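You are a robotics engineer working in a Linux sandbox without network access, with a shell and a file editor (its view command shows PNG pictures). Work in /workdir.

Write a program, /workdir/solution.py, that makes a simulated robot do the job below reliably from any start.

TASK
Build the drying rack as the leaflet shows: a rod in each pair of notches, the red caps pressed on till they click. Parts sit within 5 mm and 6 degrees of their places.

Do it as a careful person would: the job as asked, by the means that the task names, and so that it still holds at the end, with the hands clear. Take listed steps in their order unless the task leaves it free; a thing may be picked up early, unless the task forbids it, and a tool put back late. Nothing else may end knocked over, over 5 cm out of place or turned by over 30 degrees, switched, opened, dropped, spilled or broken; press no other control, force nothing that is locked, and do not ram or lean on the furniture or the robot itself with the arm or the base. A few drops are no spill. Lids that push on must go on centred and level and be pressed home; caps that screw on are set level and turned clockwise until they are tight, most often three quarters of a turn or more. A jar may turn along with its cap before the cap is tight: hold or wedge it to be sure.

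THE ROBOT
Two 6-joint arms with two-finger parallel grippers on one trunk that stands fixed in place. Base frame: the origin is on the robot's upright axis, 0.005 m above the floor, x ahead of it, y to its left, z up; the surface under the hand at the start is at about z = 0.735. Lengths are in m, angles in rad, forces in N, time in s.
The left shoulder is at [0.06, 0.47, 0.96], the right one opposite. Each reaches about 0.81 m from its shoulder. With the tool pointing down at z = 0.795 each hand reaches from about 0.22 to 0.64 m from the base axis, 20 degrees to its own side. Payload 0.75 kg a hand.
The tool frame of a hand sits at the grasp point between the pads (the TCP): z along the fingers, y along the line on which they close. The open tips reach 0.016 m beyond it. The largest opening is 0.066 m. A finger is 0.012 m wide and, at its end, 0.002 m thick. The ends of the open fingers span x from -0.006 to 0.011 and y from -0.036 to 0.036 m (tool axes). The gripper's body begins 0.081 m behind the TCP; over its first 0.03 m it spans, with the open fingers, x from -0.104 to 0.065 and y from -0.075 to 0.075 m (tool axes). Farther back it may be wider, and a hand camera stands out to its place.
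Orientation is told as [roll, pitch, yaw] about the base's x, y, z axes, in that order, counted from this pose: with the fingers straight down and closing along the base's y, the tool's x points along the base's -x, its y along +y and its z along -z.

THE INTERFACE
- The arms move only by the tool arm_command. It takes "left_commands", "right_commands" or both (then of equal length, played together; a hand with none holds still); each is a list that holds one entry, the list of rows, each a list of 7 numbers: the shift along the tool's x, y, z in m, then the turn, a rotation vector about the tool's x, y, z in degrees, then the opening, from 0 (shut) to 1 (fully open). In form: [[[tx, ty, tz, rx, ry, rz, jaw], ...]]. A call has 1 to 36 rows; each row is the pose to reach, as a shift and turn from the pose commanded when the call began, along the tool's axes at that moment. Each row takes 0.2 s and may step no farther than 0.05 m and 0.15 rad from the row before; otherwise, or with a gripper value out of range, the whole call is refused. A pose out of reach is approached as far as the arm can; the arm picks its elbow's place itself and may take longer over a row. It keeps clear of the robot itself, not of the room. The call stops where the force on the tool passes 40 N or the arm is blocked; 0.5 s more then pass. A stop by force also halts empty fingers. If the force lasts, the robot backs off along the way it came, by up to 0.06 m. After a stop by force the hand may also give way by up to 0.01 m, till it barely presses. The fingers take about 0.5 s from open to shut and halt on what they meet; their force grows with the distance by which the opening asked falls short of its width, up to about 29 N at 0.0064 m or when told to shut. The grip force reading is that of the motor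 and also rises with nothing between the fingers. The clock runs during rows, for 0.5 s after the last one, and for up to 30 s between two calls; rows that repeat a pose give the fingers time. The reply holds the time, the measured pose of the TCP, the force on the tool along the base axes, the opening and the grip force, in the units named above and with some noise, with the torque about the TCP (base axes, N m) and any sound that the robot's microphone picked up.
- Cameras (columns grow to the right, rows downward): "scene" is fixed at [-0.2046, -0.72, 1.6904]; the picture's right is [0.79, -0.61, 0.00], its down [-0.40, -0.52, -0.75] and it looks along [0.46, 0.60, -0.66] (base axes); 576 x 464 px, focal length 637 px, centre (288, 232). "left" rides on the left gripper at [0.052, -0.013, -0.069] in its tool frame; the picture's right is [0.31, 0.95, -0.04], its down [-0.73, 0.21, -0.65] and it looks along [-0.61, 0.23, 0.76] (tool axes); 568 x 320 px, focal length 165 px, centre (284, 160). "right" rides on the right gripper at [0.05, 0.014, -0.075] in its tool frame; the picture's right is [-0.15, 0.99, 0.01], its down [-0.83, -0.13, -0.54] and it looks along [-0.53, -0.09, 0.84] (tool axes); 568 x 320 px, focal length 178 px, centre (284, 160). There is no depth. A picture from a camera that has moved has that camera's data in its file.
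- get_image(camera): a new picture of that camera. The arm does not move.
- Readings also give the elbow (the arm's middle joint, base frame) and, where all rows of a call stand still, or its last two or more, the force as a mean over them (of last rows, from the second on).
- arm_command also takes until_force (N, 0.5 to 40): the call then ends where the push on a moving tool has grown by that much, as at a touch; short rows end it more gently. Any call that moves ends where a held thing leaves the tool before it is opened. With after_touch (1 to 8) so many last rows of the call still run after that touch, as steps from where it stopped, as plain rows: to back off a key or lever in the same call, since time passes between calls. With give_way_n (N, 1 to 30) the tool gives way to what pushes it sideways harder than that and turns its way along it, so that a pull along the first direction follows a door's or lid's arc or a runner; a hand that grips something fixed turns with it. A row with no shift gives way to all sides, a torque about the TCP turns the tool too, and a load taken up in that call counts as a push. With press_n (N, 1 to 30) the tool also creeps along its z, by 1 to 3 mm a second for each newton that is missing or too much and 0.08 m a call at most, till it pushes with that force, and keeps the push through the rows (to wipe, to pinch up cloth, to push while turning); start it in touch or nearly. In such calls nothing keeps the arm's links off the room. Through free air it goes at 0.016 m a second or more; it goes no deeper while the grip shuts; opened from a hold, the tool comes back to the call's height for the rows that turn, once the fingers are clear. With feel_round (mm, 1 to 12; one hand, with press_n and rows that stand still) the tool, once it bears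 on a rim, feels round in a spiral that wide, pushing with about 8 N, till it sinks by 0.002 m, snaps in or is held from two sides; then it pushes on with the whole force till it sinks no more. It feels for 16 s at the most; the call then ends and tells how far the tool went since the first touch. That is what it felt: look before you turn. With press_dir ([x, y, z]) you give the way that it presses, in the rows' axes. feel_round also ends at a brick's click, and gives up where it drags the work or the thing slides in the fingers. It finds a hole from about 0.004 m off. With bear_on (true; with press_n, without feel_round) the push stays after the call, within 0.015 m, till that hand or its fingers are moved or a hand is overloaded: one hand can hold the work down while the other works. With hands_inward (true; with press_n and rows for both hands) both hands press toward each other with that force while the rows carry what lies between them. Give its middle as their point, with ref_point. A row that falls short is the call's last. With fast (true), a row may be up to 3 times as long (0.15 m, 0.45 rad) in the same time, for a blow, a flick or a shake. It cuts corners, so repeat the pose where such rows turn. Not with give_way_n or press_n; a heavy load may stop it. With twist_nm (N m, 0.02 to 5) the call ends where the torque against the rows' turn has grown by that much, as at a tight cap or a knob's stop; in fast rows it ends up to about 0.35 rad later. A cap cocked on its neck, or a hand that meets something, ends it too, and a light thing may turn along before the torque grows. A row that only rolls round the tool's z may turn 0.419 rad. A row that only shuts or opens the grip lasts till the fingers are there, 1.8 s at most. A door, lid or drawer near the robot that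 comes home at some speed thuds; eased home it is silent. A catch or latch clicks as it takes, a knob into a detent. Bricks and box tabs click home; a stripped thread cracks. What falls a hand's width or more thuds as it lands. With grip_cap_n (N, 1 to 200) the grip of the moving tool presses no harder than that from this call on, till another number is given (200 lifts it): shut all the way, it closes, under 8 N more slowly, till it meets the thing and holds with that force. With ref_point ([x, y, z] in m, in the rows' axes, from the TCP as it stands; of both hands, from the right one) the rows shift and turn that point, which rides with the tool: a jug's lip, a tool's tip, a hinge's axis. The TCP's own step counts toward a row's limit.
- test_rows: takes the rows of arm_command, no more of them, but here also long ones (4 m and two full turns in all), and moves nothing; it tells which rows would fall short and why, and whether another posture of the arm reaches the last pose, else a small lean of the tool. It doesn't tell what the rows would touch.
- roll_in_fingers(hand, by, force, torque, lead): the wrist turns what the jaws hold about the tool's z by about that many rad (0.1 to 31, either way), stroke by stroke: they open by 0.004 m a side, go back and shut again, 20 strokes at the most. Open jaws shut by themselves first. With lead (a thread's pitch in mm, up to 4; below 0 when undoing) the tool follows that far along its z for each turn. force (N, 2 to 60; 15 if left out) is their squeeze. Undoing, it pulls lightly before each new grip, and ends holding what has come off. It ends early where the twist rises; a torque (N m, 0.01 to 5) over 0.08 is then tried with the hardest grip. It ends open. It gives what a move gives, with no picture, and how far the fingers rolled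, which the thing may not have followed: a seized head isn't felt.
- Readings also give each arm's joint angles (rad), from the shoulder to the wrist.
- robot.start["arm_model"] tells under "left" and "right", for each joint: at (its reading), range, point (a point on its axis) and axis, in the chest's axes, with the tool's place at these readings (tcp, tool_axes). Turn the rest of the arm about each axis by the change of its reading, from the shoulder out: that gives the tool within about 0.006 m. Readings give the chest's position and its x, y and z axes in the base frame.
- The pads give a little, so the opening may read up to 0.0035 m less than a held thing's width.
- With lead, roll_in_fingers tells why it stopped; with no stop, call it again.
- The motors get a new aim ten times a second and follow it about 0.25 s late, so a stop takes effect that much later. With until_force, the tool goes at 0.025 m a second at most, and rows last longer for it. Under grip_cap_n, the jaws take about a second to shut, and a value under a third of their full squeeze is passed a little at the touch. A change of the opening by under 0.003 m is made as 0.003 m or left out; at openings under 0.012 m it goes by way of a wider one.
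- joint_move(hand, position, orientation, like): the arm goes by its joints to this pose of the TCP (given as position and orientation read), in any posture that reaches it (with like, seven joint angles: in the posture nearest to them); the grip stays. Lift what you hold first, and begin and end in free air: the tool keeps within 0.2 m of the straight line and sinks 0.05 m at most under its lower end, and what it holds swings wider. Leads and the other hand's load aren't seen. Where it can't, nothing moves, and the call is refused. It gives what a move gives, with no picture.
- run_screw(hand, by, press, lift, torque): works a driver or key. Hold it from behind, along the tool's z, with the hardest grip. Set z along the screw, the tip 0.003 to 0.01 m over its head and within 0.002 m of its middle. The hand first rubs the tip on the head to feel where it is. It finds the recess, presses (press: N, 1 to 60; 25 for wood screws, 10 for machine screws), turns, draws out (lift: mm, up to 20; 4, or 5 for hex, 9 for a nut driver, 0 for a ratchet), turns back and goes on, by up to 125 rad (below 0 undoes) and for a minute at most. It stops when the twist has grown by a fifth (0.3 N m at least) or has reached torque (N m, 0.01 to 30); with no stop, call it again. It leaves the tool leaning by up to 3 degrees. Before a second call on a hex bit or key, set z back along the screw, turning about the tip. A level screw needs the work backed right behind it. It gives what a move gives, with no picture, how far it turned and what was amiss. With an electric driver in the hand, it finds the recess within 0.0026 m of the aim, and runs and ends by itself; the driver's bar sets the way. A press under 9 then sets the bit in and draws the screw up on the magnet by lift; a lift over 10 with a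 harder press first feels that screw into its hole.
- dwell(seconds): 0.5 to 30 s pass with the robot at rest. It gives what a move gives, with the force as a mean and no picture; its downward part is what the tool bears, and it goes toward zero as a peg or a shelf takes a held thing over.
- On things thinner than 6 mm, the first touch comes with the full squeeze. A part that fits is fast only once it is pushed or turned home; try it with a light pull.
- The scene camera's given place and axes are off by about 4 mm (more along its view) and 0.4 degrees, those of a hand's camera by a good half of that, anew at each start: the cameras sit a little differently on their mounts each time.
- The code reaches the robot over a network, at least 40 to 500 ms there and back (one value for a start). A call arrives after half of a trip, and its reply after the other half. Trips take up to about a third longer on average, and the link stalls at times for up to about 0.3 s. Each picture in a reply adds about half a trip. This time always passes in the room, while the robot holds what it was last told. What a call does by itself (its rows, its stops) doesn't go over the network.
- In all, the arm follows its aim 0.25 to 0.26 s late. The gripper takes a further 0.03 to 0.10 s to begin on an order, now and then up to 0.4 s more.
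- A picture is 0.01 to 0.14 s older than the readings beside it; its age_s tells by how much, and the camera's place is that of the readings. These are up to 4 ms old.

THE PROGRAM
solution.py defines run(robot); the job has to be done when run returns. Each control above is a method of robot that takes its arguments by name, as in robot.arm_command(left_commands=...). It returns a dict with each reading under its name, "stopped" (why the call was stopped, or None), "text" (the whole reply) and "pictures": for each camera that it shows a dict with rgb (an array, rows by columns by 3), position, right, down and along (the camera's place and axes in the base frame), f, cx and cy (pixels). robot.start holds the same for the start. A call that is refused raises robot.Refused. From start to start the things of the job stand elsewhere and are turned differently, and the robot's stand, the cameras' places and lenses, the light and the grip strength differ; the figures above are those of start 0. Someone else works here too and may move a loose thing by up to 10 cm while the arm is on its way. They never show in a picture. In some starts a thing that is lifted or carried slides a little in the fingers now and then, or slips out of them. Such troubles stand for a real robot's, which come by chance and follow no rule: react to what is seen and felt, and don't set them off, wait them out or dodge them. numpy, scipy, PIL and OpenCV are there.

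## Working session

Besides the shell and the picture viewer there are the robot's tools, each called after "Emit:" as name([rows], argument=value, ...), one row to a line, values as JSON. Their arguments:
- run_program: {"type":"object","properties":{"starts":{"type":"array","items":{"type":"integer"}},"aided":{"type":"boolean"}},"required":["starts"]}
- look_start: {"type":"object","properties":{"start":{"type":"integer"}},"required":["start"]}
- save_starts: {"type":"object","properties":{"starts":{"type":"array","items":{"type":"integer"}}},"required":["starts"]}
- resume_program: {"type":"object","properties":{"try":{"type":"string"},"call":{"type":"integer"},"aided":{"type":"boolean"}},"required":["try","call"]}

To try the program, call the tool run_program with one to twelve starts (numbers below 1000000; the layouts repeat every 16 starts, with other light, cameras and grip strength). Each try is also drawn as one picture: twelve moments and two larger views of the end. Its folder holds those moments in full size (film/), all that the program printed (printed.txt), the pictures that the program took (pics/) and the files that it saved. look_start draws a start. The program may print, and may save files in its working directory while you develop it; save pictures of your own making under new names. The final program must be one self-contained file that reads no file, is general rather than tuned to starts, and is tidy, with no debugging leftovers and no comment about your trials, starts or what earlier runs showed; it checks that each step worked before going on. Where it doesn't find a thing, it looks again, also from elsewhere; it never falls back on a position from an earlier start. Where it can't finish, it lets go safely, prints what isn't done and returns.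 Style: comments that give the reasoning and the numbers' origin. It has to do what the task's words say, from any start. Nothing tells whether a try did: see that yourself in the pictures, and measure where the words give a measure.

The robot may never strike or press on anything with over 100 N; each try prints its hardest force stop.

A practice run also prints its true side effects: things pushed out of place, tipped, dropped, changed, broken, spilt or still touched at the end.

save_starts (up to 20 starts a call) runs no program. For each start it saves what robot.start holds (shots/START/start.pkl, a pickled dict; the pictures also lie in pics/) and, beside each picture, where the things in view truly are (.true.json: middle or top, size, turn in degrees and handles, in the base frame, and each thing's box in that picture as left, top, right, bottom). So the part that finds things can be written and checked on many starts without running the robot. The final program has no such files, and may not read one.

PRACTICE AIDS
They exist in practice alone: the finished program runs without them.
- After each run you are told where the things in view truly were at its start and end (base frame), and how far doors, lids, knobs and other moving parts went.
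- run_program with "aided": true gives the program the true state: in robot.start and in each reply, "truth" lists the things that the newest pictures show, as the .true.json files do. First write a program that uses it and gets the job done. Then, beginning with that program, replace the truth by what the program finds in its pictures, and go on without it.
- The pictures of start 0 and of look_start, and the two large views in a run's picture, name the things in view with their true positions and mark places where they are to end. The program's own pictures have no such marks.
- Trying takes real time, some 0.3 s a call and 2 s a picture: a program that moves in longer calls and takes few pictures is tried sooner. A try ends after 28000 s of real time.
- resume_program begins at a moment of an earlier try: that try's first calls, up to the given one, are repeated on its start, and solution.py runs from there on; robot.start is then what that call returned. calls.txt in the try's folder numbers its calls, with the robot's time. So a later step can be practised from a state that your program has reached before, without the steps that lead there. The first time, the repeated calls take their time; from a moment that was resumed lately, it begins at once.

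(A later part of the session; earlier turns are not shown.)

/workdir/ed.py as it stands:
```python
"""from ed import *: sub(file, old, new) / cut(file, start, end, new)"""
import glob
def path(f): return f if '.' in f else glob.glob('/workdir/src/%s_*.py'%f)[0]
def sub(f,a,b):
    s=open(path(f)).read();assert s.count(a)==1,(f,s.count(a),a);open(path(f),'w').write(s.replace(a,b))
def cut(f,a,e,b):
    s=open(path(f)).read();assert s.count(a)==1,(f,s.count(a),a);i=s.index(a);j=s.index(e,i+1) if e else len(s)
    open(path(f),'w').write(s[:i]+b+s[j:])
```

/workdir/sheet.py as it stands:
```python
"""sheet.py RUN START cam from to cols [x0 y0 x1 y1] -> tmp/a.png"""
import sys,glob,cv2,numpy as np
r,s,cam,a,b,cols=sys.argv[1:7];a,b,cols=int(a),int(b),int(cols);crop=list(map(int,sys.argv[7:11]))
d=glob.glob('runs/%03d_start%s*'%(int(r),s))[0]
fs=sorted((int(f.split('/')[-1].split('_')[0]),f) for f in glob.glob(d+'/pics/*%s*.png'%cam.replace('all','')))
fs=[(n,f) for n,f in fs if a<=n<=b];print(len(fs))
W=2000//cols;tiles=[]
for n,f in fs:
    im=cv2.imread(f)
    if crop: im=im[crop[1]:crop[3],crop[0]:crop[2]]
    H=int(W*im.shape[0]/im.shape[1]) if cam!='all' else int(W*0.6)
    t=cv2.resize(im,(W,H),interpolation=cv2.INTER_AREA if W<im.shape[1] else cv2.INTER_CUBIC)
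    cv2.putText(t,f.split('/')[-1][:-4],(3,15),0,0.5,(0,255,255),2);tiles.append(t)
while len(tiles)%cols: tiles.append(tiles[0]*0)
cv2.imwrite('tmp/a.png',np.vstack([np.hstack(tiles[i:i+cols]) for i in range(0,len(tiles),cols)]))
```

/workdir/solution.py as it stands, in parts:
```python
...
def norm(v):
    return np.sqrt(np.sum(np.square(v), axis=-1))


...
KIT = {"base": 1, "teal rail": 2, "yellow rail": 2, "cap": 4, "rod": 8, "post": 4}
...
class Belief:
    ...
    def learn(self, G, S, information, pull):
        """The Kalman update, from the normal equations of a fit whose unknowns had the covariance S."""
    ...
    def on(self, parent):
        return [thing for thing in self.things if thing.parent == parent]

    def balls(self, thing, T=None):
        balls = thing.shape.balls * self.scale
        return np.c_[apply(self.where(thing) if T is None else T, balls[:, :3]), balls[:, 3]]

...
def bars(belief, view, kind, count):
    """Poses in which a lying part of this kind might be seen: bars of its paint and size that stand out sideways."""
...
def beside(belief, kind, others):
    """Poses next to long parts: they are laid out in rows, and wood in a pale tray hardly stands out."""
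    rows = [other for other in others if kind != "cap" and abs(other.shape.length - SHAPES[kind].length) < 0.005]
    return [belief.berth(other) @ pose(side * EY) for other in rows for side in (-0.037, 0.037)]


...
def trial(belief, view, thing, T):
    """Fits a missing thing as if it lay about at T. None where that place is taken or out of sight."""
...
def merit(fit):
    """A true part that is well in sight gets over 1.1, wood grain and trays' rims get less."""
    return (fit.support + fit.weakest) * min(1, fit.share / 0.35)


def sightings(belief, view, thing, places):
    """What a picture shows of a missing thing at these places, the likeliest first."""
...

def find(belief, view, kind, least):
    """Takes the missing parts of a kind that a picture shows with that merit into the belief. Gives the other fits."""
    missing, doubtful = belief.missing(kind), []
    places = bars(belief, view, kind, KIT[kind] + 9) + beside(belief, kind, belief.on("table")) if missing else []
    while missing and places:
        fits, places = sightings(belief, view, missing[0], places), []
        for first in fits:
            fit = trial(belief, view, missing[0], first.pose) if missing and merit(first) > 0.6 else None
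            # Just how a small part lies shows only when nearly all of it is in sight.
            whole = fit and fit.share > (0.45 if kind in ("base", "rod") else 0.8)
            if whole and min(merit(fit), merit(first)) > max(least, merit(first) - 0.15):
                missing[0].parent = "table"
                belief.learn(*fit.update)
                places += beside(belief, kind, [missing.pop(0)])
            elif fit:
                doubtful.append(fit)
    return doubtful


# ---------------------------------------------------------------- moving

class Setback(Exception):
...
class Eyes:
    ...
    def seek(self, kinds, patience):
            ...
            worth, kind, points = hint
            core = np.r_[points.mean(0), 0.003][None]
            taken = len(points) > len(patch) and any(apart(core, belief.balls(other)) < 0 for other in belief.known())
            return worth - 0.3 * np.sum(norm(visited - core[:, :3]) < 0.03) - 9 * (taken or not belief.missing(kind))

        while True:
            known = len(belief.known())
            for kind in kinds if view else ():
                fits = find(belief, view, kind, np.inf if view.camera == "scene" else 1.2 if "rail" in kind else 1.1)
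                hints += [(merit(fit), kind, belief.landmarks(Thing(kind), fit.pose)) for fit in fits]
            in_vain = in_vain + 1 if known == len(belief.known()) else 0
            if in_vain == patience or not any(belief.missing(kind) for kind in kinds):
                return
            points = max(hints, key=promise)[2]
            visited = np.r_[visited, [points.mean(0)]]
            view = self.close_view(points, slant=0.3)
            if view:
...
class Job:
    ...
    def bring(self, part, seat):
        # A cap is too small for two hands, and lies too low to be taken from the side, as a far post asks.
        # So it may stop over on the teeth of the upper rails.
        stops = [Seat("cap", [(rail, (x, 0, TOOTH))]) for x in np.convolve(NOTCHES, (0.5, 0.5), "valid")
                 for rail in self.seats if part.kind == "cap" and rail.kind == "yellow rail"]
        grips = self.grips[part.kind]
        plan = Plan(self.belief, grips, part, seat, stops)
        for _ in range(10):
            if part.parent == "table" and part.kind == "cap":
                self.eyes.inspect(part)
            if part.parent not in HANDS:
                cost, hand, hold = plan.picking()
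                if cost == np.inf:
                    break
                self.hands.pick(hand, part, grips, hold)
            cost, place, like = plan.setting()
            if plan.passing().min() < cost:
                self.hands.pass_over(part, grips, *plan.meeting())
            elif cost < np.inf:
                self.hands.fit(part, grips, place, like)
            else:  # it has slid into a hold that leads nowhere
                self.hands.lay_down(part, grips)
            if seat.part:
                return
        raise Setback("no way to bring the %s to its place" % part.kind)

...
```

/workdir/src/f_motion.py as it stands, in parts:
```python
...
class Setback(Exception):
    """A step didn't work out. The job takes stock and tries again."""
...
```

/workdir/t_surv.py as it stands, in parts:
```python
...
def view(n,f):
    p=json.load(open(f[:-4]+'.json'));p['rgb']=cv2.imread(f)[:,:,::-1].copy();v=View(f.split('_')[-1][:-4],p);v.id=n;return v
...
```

View /workdir/tmp/a.png

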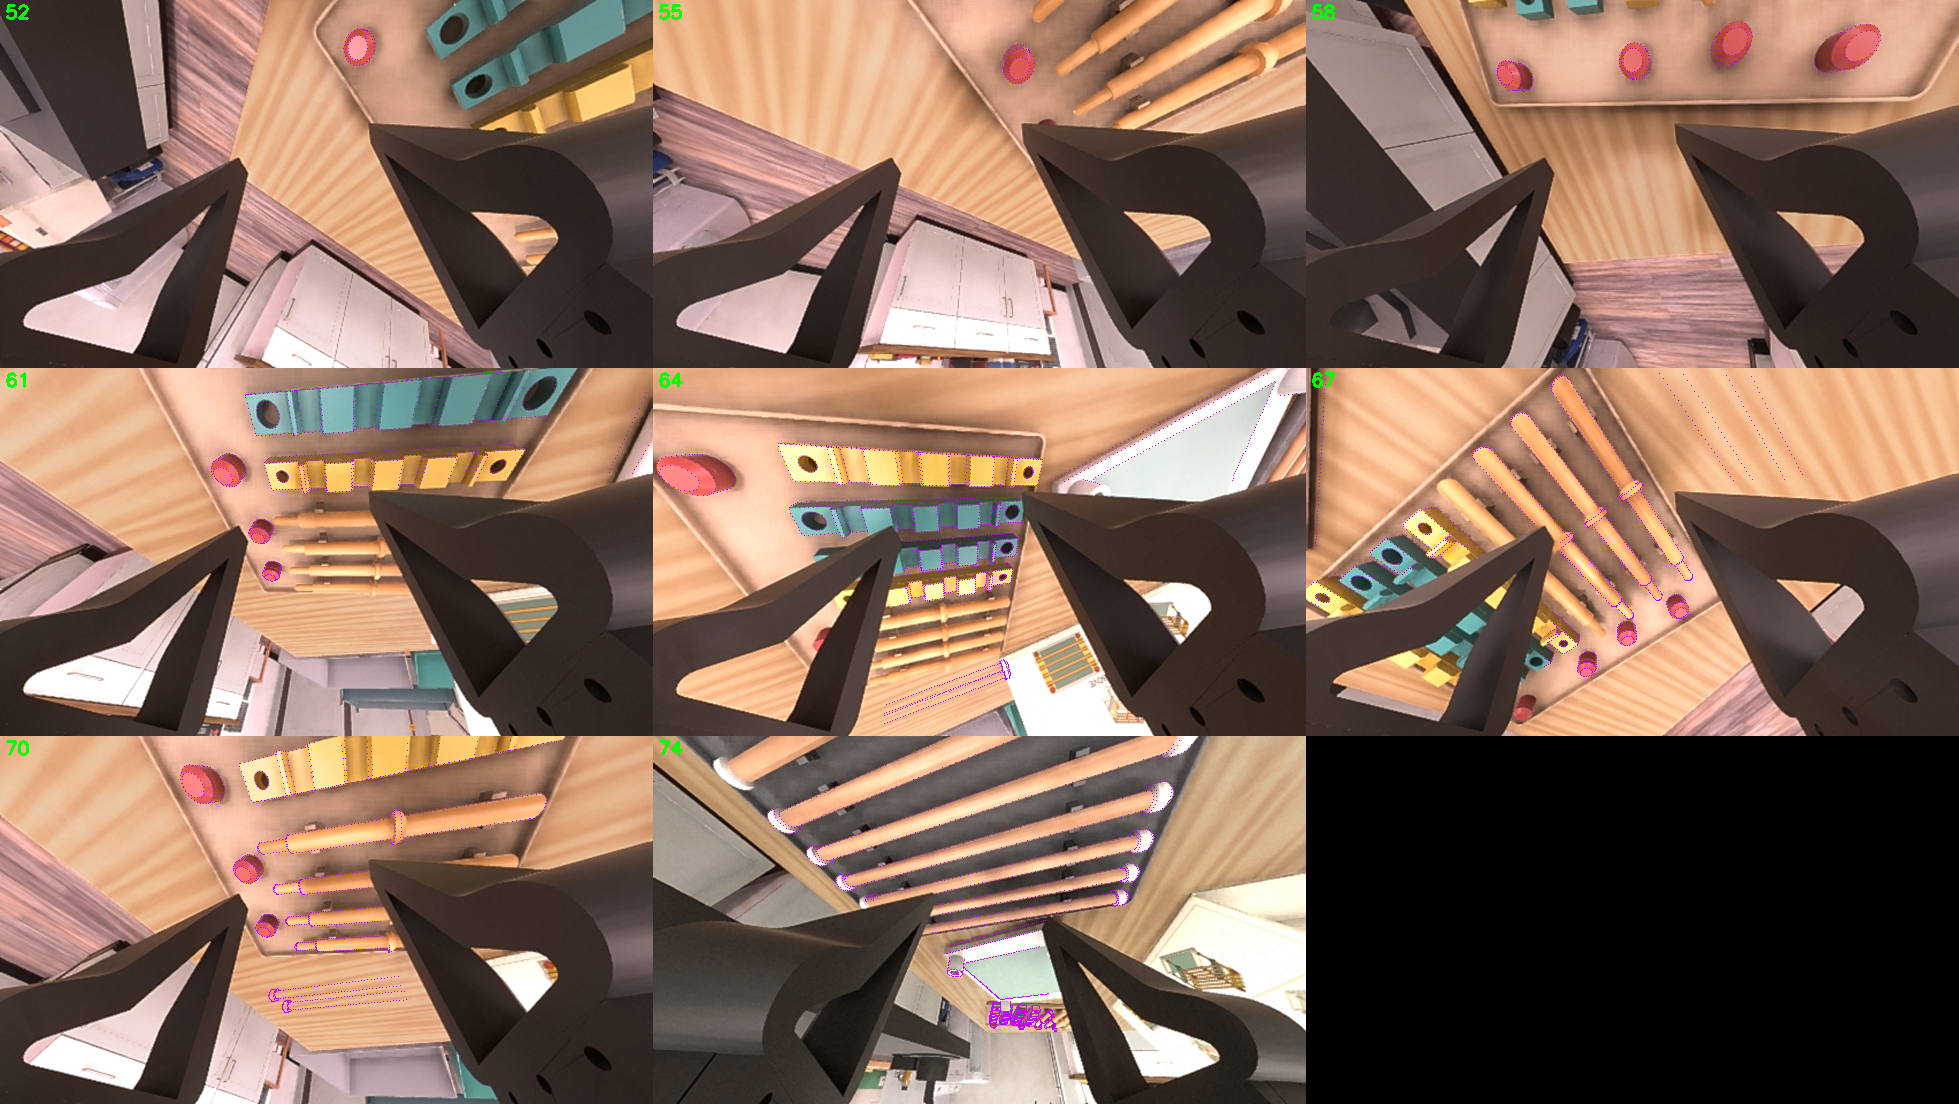

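```bash
cd /workdir && export OMP_NUM_THREADS=1; cp solution.py tmp/final_021.py; cat > e1.py <<'E'
from ed import *
cut('e','def find(belief, view, kind, least):',None,'''def find(belief, view, kind, least):
    """Takes the missing parts of a kind that a picture shows with that merit into the belief. Gives the other fits."""
    def plain(fit):
        """How a small part lies shows only with nearly all of it in sight. Under 7 px wide, wood grain is like it."""
        distance = norm(belief.balls(missing[0], fit.pose)[:, :3].mean(0) - view.given[:3, 3])
        return fit.share > (0.45 if kind in ("base", "rod") else 0.8) and (kind == "base" or distance < 0.28)

    missing, doubtful = belief.missing(kind), []
    places = bars(belief, view, kind, KIT[kind] + 9) + beside(belief, kind, belief.on("table")) if missing else []
    while missing and places:
        fits, places = sightings(belief, view, missing[0], places), []
        for first in fits:
            fit = trial(belief, view, missing[0], first.pose) if missing and merit(first) > 0.6 else None
            if fit and plain(fit) and min(merit(fit), merit(first)) > max(least, merit(first) - 0.15):
                missing[0].parent = "table"
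                belief.learn(*fit.update)
                places += beside(belief, kind, [missing.pop(0)])
            elif fit:
                doubtful.append(fit)
    return doubtful
''')
sub('g','np.inf if view.camera == "scene" else 1.2 if "rail" in kind else 1.1','1.2 if "rail" in kind else 1.1')
sub('k','raise Setback("no way to bring the %s to its place" % part.kind)','raise Setback("no way to bring the %s to its place" % part.kind, part)')
E
python e1.py; python t_surv.py 21:137 76 | grep rod; for s in 129 131 132 135 138 139 143; do echo == $s; python t_surv.py 21:$s 100 | awk '{print $1,$2,$(NF)}' | tr '\n' ';'; echo; done; cat src/f_motion.py
```

```text
74 rod [0.467, 0.371, 0.754] sup 0.81 weak 0.68 len 705 share 0.74 dist 0.15
74 rod [0.469, 0.341, 0.754] sup 0.72 weak 0.58 len 748 share 1.00 dist 0.16
74 rod [0.472, 0.247, 0.752] sup 0.74 weak 0.52 len 400 share 0.57 dist 0.22
74 rod [0.465, 0.402, 0.755] sup 0.86 weak 0.77 len 459 share 0.50 dist 0.15
74 rod [0.471, 0.279, 0.753] sup 0.75 weak 0.56 len 428 share 0.56 dist 0.20
74 rod [0.474, 0.307, 0.748] sup 0.71 weak 0.52 len 544 share 0.73 dist 0.18
== 129
52 teal 0.21;52 teal 0.21;52 yellow 0.22;52 cap 0.15;52 cap 0.16;55 yellow 0.24;55 cap 0.19;55 cap 0.16;55 post 0.24;60 post 0.17;70 rod 0.16;72 rod 0.19;72 rod 0.20;72 rod 0.19;72 rod 0.19;75 rod 0.17;75 rod 0.16;75 rod 0.16;78 post 0.15;81 post 0.16;
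== 131
57 cap 0.16;60 yellow 0.15;63 teal 0.17;63 yellow 0.16;66 teal 0.24;66 cap 0.22;66 cap 0.28;66 cap 0.16;70 rod 0.16;70 rod 0.16;70 rod 0.16;72 rod 0.19;72 rod 0.18;75 rod 0.18;75 rod 0.17;75 rod 0.16;79 post 0.15;79 post 0.15;81 post 0.16;84 post 0.16;
== 132
49 cap 0.25;49 cap 0.21;49 cap 0.17;49 post 0.26;49 post 0.21;49 post 0.23;52 teal 0.16;52 yellow 0.15;52 cap 0.22;55 teal 0.16;55 yellow 0.16;59 rod 0.16;59 rod 0.16;59 rod 0.17;59 rod 0.19;64 rod 0.16;64 rod 0.15;69 rod 0.16;74 rod 0.16;78 post 0.16;
== 135
50 yellow 0.21;50 cap 0.17;50 cap 0.19;53 yellow 0.15;53 post 0.16;53 post 0.18;56 teal 0.15;59 teal 0.16;62 cap 0.16;64 cap 0.16;68 rod 0.16;68 rod 0.17;68 rod 0.18;68 rod 0.19;68 rod 0.15;71 rod 0.17;76 rod 0.16;76 rod 0.16;79 post 0.16;82 post 0.16;
== 138
52 teal 0.23;52 cap 0.16;52 cap 0.18;56 teal 0.15;56 yellow 0.16;59 yellow 0.16;62 cap 0.24;62 post 0.16;62 post 0.20;62 post 0.17;62 post 0.18;67 cap 0.16;70 rod 0.17;70 rod 0.15;70 rod 0.18;70 rod 0.20;73 rod 0.16;73 rod 0.17;75 rod 0.19;
== 139
54 teal 0.16;54 yellow 0.16;54 post 0.21;54 post 0.24;57 cap 0.16;57 cap 0.21;57 cap 0.17;60 teal 0.19;60 cap 0.17;63 yellow 0.16;65 post 0.16;65 post 0.17;69 rod 0.18;69 rod 0.20;69 rod 0.17;69 rod 0.16;69 rod 0.17;71 rod 0.15;74 rod 0.16;74 rod 0.15;
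== 143
52 teal 0.22;52 yellow 0.21;52 yellow 0.21;52 cap 0.16;55 cap 0.16;55 cap 0.19;55 post 0.24;55 post 0.24;55 post 0.24;58 teal 0.20;61 cap 0.16;63 post 0.16;67 rod 0.19;67 rod 0.20;67 rod 0.22;70 rod 0.17;70 rod 0.16;70 rod 0.19;76 rod 0.16;76 rod 0.17;


# ---------------------------------------------------------------- moving

class Setback(Exception):
    """A step didn't work out. The job takes stock and tries again."""


class Room:
    """What one arm has to keep clear of, as things stand."""

    FAR = 0.04  # gaps wider than this aren't told apart

    def __init__(self, belief, hand, but=(), other_arm=True):
        self.belief, self.hand = belief, hand
        self.load = [belief.balls(thing, thing.local) for thing in belief.on(hand) if thing not in but]
        balls = [belief.balls(thing) for thing in belief.known() if thing.parent != hand and thing not in but]
        if other_arm:
            balls += [belief.arm_balls(OTHER[hand], q) for q in (None, *belief.bound_for[OTHER[hand]])]
        self.balls = np.concatenate([np.zeros((0, 4)), *balls])
        self.solids = TRUNK
        if belief.base.parent:
            self.solids = np.concatenate([TRUNK, belief.solids([belief.base])[:1], belief.leaflet])

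    def gaps(self, q, opening=None):
        """The least gap to anything, for each of some postures."""
        if len(q) > 300:  # in batches, to spare the memory
            return np.concatenate([self.gaps(half, opening) for half in np.array_split(q, 2)])
        links = [shifted(T, self.belief[self.hand, "stand"]) for T in forward(self.hand, np.atleast_2d(q))]
        opening = self.belief.opening[self.hand] if opening is None else opening
        gaps = np.full(len(links[0]), self.FAR)
        for limb in self.belief.limbs[self.hand]:
            T = limb.frame(links, opening)
            margin = 0 if limb.finger else 0.004 if limb.link == 2 else 0.012
            i, j = np.nonzero(norm(apply(T, [limb.middle]) - self.balls[:, :3]) < limb.radius + self.FAR)
            local = np.einsum("ni,nij->nj", self.balls[j, :3] - T[i, :3, 3], T[i, :3, :3])
            np.minimum.at(gaps, i, outside(limb.solid[None], local) - self.balls[j, 3] - margin)
            skin = apply(T, limb.skin)
            floor = self.belief.table + (0 if limb.finger else TRAY_RIM)  # only fingers go below the trays' rims
            gaps = np.minimum(gaps, np.minimum(outside(self.solids, skin), skin[..., 2] - floor).min(1) - margin)
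        for balls in self.load:
            centres = apply(links[2], balls[:, :3])
            free = np.minimum(outside(self.solids, centres), centres[..., 2] - self.belief.table)
            if len(self.balls):
                distance, nearest = cKDTree(self.balls[:, :3]).query(centres)
                free = np.minimum(free, distance - self.balls[nearest, 3])
            gaps = np.minimum(gaps, (free - balls[:, 3]).min(1))
        return gaps

    def route(self, start, goal):
        """Postures to go through, straight in the joints, 25 mm clear of all but what is near at either end."""
        hand, ends = self.hand, np.array([start, goal])
        end_gaps, end_tools = self.gaps(ends), forward(hand, ends)[2]

        def clear(q):
            away = norm(forward(hand, q)[2][:, None, :3, 3] - end_tools[:, :3, 3])
            return self.gaps(q) > np.minimum((end_gaps - 0.3 * abs(end_gaps) - 0.002 + 0.1 * away).min(1), margin)

        def free(a, b):
            length = sweep(hand, a, b)
            return all(clear(np.linspace(a, b, int(length / spacing) + 3)).all() for spacing in (0.08, 0.012))

        # A tree of chance moves, mostly up and back along the fingers, grows from each end until the two meet.
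        trees = [[start]], [[goal]]
        for turn, margin in enumerate(np.linspace(0.025, 0.01, 300)):
            tree, other = trees[turn % 2], trees[1 - turn % 2]
            near = min(other, key=lambda way: norm(way[-1] - tree[-1][-1]) * DICE.uniform(1, 1.5))
            if free(tree[-1][-1], near[-1]):
                way, short = (tree[-1] + near[::-1])[::-1 if turn % 2 else 1], [0]
                while short[-1] < len(way) - 1:
                    short.append(next(i for i in range(len(way) - 1, 0, -1)
                                      if i == short[-1] + 1 or free(way[short[-1]], way[i])))
                return [way[i] for i in short]
            way = tree[DICE.integers(len(tree))]
            T = forward(hand, way[-1])[2]
            size, up, back = DICE.random((3, 24, 1))
            q = inverse(hand, shifted(T, 0.2 * size * (up * EZ - back * T[:3, 2] + 0.4 * DICE.normal(size=(24, 3)))))
            q += size * DICE.random((24, 1)) ** 2 * (near[-1] - q + 0.5 * DICE.normal(size=(24, 6)))
            q = q[in_range(q, 0.3) & in_workspace(forward(hand, q)[2]) & clear(q)]
            tree += itertools.islice((way + [via] for via in q[:4] if free(way[-1], via)), 1)
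        raise Setback("no free way for the %s arm" % hand)


def in_workspace(tools):
    """Over the table and the robot's own plate: what stands elsewhere in the room isn't known."""
    return (abs(tools[..., 1, 3]) < 0.75) & (tools[..., 0, 3] > 0.1)


def sweep(hand, a, b):
    """About how far the gripper, or the end of a part in it, travels between two postures."""
    tools = forward(hand, np.linspace(a, b, 5))[2]
    return norm(np.diff(apply(tools, [0.12 * EX, -0.12 * EX, -WRIST * EZ]), axis=0)).max(1).sum()


class Arms:
    """Sends the commands, and makes up for the joints' sag and friction from the readings."""

    FULL_OPENING = 0.066
    # For each joint, from commanded against read angles: how far it droops for a metre of lever, how far it
    # trails its command, by how much it wobbles while the arm moves, and its N m for each rad that it gives.
    DROOP = np.array([0, 2.0, 1.3, 3.0, 1.4, 0]) * DEG
    FRICTION = np.array([0.08, 0.8, 0.35, 0.18, 0.15, 0.1]) * DEG
    WOBBLE = np.array([0.06, 0.1, 0.15, 0.17, 0.17, 0.17]) * DEG
    STIFFNESS = np.array([1000, 250, 250, 70, 120, 10])

    def __init__(self, robot, belief):
        self.robot, self.belief = robot, belief
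        self.take_in(robot.start)
        self.aim = {hand: self.read_pose(hand) for hand in HANDS}
        self.jaws = dict(belief.opening)
        self.trim = {hand: np.zeros((2, 6)) for hand in HANDS}  # learnt on the spot: more droop, more friction
        self.astray = set(HANDS)  # hands whose commanded pose isn't known exactly
        self.clicks = 0

    def read_pose(self, hand):
        R = Rotation.from_euler("xyz", self.reply[hand + "_orientation"]).as_matrix()
        return pose(self.reply[hand + "_position"], R @ np.diag([-1.0, 1, -1]))

    def take_in(self, reply):
        self.reply = reply
        for hand in HANDS:
            self.belief.read(hand, inverse(hand, self.read_pose(hand)))
            self.belief.opening[hand] = reply[hand + "_opening"]

    def send(self, hand, poses, **options):
        """One call. Raises a Setback if it ended early."""
        steps = inv(self.aim[hand]) @ poses
        jaw = min(1, self.jaws[hand] / self.FULL_OPENING)
        rows = np.c_[steps[:, :3, 3], rotvec(steps[:, :3, :3]) / DEG, np.full(len(steps), jaw)].round(6)
        self.take_in(self.robot.arm_command(**{hand + "_commands": [rows.tolist()]}, **options))
        self.aim[hand] = poses[-1]
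        self.clicks += any(sound in self.reply["text"].partition("heard")[2] for sound in ("click", "snap"))
        if self.reply["stopped"] or "out of reach" in self.reply["text"]:
            self.aim[hand] = self.read_pose(hand)
            self.astray.add(hand)
            raise Setback("the %s arm stopped: %s" % (hand, self.reply["stopped"] or "out of reach"))

    def anchor(self, hand):
        """Rows count from the commanded pose, which isn't told. A joint move to where the hand is makes it known."""
        position, orientation = (list(self.reply[hand + key]) for key in ("_position", "_orientation"))
        aim = self.read_pose(hand)
        try:
            self.take_in(self.robot.joint_move(hand=hand, position=position, orientation=orientation,
                                               like=list(self.reply[hand + "_joint angles"])))
        except self.robot.Refused:
            return
        self.aim[hand] = aim
        self.astray.discard(hand)

    def play(self, hand, legs, speed=1.0):
        """Runs through legs of commanded postures, easing in and out of each, within the rows' limits."""
        poses = []
        for q in legs:
            tools = forward(hand, q)[2]
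            turn = norm(rotvec(tools[1:, :3, :3] @ tools[:-1, :3, :3].swapaxes(1, 2)))
            rows = np.max([norm(np.diff(tools[:, :3, 3], axis=0)) / 0.046, turn / 0.14,
                           abs(np.diff(q, axis=0)).max(1) / 0.2], axis=0) / speed
            clock = np.r_[0, np.cumsum(rows + 1e-9)]
            n = int(clock[-1] + min(clock[-1], 1) + 1)
            shares = np.where(np.arange(n) % max(n - 1, 1), 1, 0.5)
            ticks = np.cumsum(shares) / shares.sum() * clock[-1]
            poses += list(forward(hand, np.stack([np.interp(ticks, clock, joint) for joint in q.T], -1))[2])
        while poses:
            # A rotation vector is ambiguous from half a turn on.
            turn = norm(rotvec((inv(self.aim[hand]) @ poses[:36])[:, :3, :3]))
            n = np.argmax(np.r_[turn, 4] > 2.95)
            self.send(hand, np.array(poses[:n]))
            poses = poses[n:]

    def way(self, change):
        """Which way each joint has to be urged. One that is within its wobble of the goal is left to stick."""
        return np.sign(change) * np.minimum(1, (change / self.WOBBLE) ** 2)

    def command(self, hand, q, way, push=0.0):
        """The angles to ask for, so that the joints come to q and the tool bears straight down with push N."""
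        droop, friction = self.trim[hand]
        lead = (self.DROOP - push / self.STIFFNESS) * jacobian(hand, q)[2] + droop + (self.FRICTION + friction) * way
        return (q + lead).clip(JOINT_LOW, JOINT_HIGH)

    def travel(self, hand, T):
        """Goes through free air to a tool pose, to within a few mm."""
        belief = self.belief
        goal = belief.reading_for(hand, T)
        route = Room(belief, hand).route(belief.posture(hand), goal + belief.sag(hand, goal))
        if hand in self.astray:
            self.anchor(hand)
        self.trim[hand] *= 0.4
        commands = [inverse(hand, self.aim[hand])]
        commands += [self.command(hand, b - belief.sag(hand, b), self.way(b - a)) for a, b in zip(route, route[1:])]
        self.play(hand, [np.linspace(a, b, 60) for a, b in zip(commands, commands[1:])], 0.8 if belief.on(hand) else 1)

    def step(self, hand, T, push=None):
        """A short, straight move. In free air, that is with no push given, it learns from how it lands."""
        belief, here = self.belief, self.belief.where(hand)
        whole = gap(here, T)
        n = int(max(norm(whole[:3]) / 0.015, norm(whole[3:]) / 0.06)) + 1
        q = np.array([belief.reading[hand]] + [belief.reading_for(hand, advanced(here, whole * (i + 1) / n))
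                                               for i in range(n)])
        ways = self.way(np.diff(q, axis=0) * n)
        # A longer move first takes up the friction, or the joints would set off one after the other.
        rows = [(q[0], 0.8 * ways[0])] * (n > 1) + list(zip(q[1:], ways))
        poses = [self.aim[hand]]
        for angles, way in rows:
            stride = gap(poses[-1], forward(hand, self.command(hand, angles, way, push or 0))[2])
            parts = int(max(norm(stride[:3]) / 0.03, norm(stride[3:]) / 0.1)) + 1
            poses += [advanced(poses[-1], stride * (i + 1) / parts) for i in range(parts)]
        self.send(hand, np.array(poses[1:37]))
        if push is None:
            # Left to itself the arm lands within 4 mm, and its friction reads as less than 9 N against that way.
            short = T[:3, 3] - belief.where(hand)[:3, 3]
            if norm(short) > 4 * MM and unit(short) @ self.reply[hand + "_wrist_force"] < -9:
                raise Setback("something is in the way of the %s hand" % hand)
            miss = (q[-1] - belief.reading[hand]).clip(-DEG, DEG)
            lesson = 0.85 * miss - 0.5 * miss.clip(-2 * self.WOBBLE, 2 * self.WOBBLE)
            self.trim[hand] = (self.trim[hand] + [0.75 * lesson, 0.25 * lesson * ways[-1]]).clip(-1.5 * DEG, 1.5 * DEG)

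    def off(self, hand, T, points=((0, 0, 0),)):
        """How far some points of the tool's frame are from where the pose T has them. Height counts less."""
        return norm((apply(T, points) - apply(self.belief.where(hand), points)) * (1, 1, 0.35)).max()

    def settle(self, hand, T, within, points=((0, 0, 0),), tries=6):
        for _ in range(tries):
            if self.off(hand, T, points) > within:
                self.step(hand, T)

    def ease(self, hand):
        """Asks for no more than the pose that the arm has, so that it doesn't spring when it comes free."""
        self.step(hand, self.belief.where(hand), 0)

    def grip(self, hand, opening):
        if opening != self.jaws[hand]:
            self.jaws[hand] = opening
            self.send(hand, self.aim[hand][None])
```

```bash
cd /workdir && python sheet.py 21 138 scene 0 1400 10 60 20 520 460
```

```text
66
```

View /workdir/tmp/a.png

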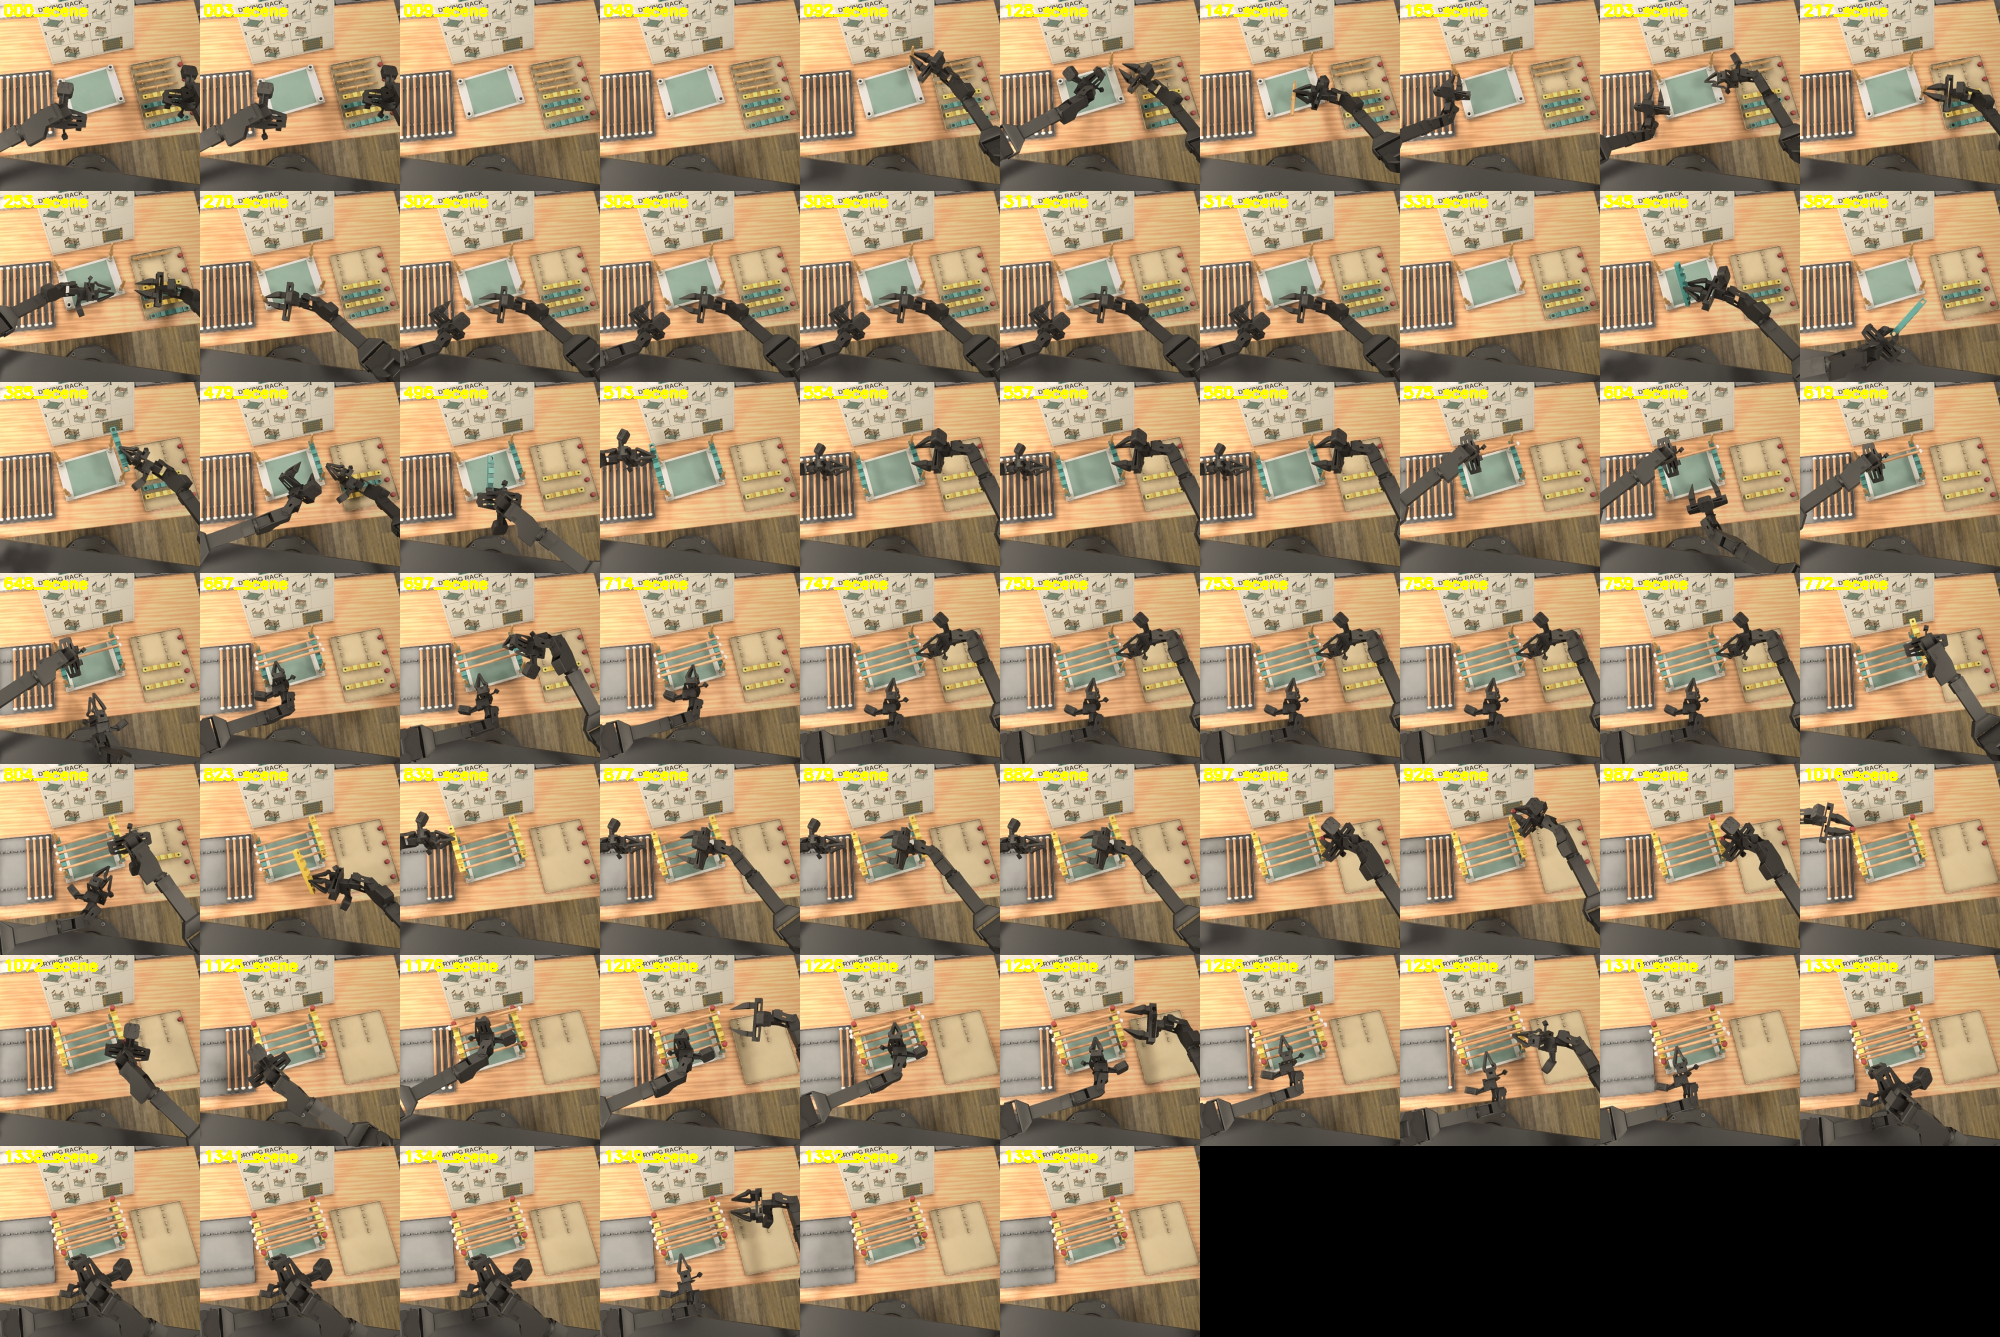

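```bash
cd /workdir && python sheet.py 21 138 all 316 480 6
```

```text
39
```

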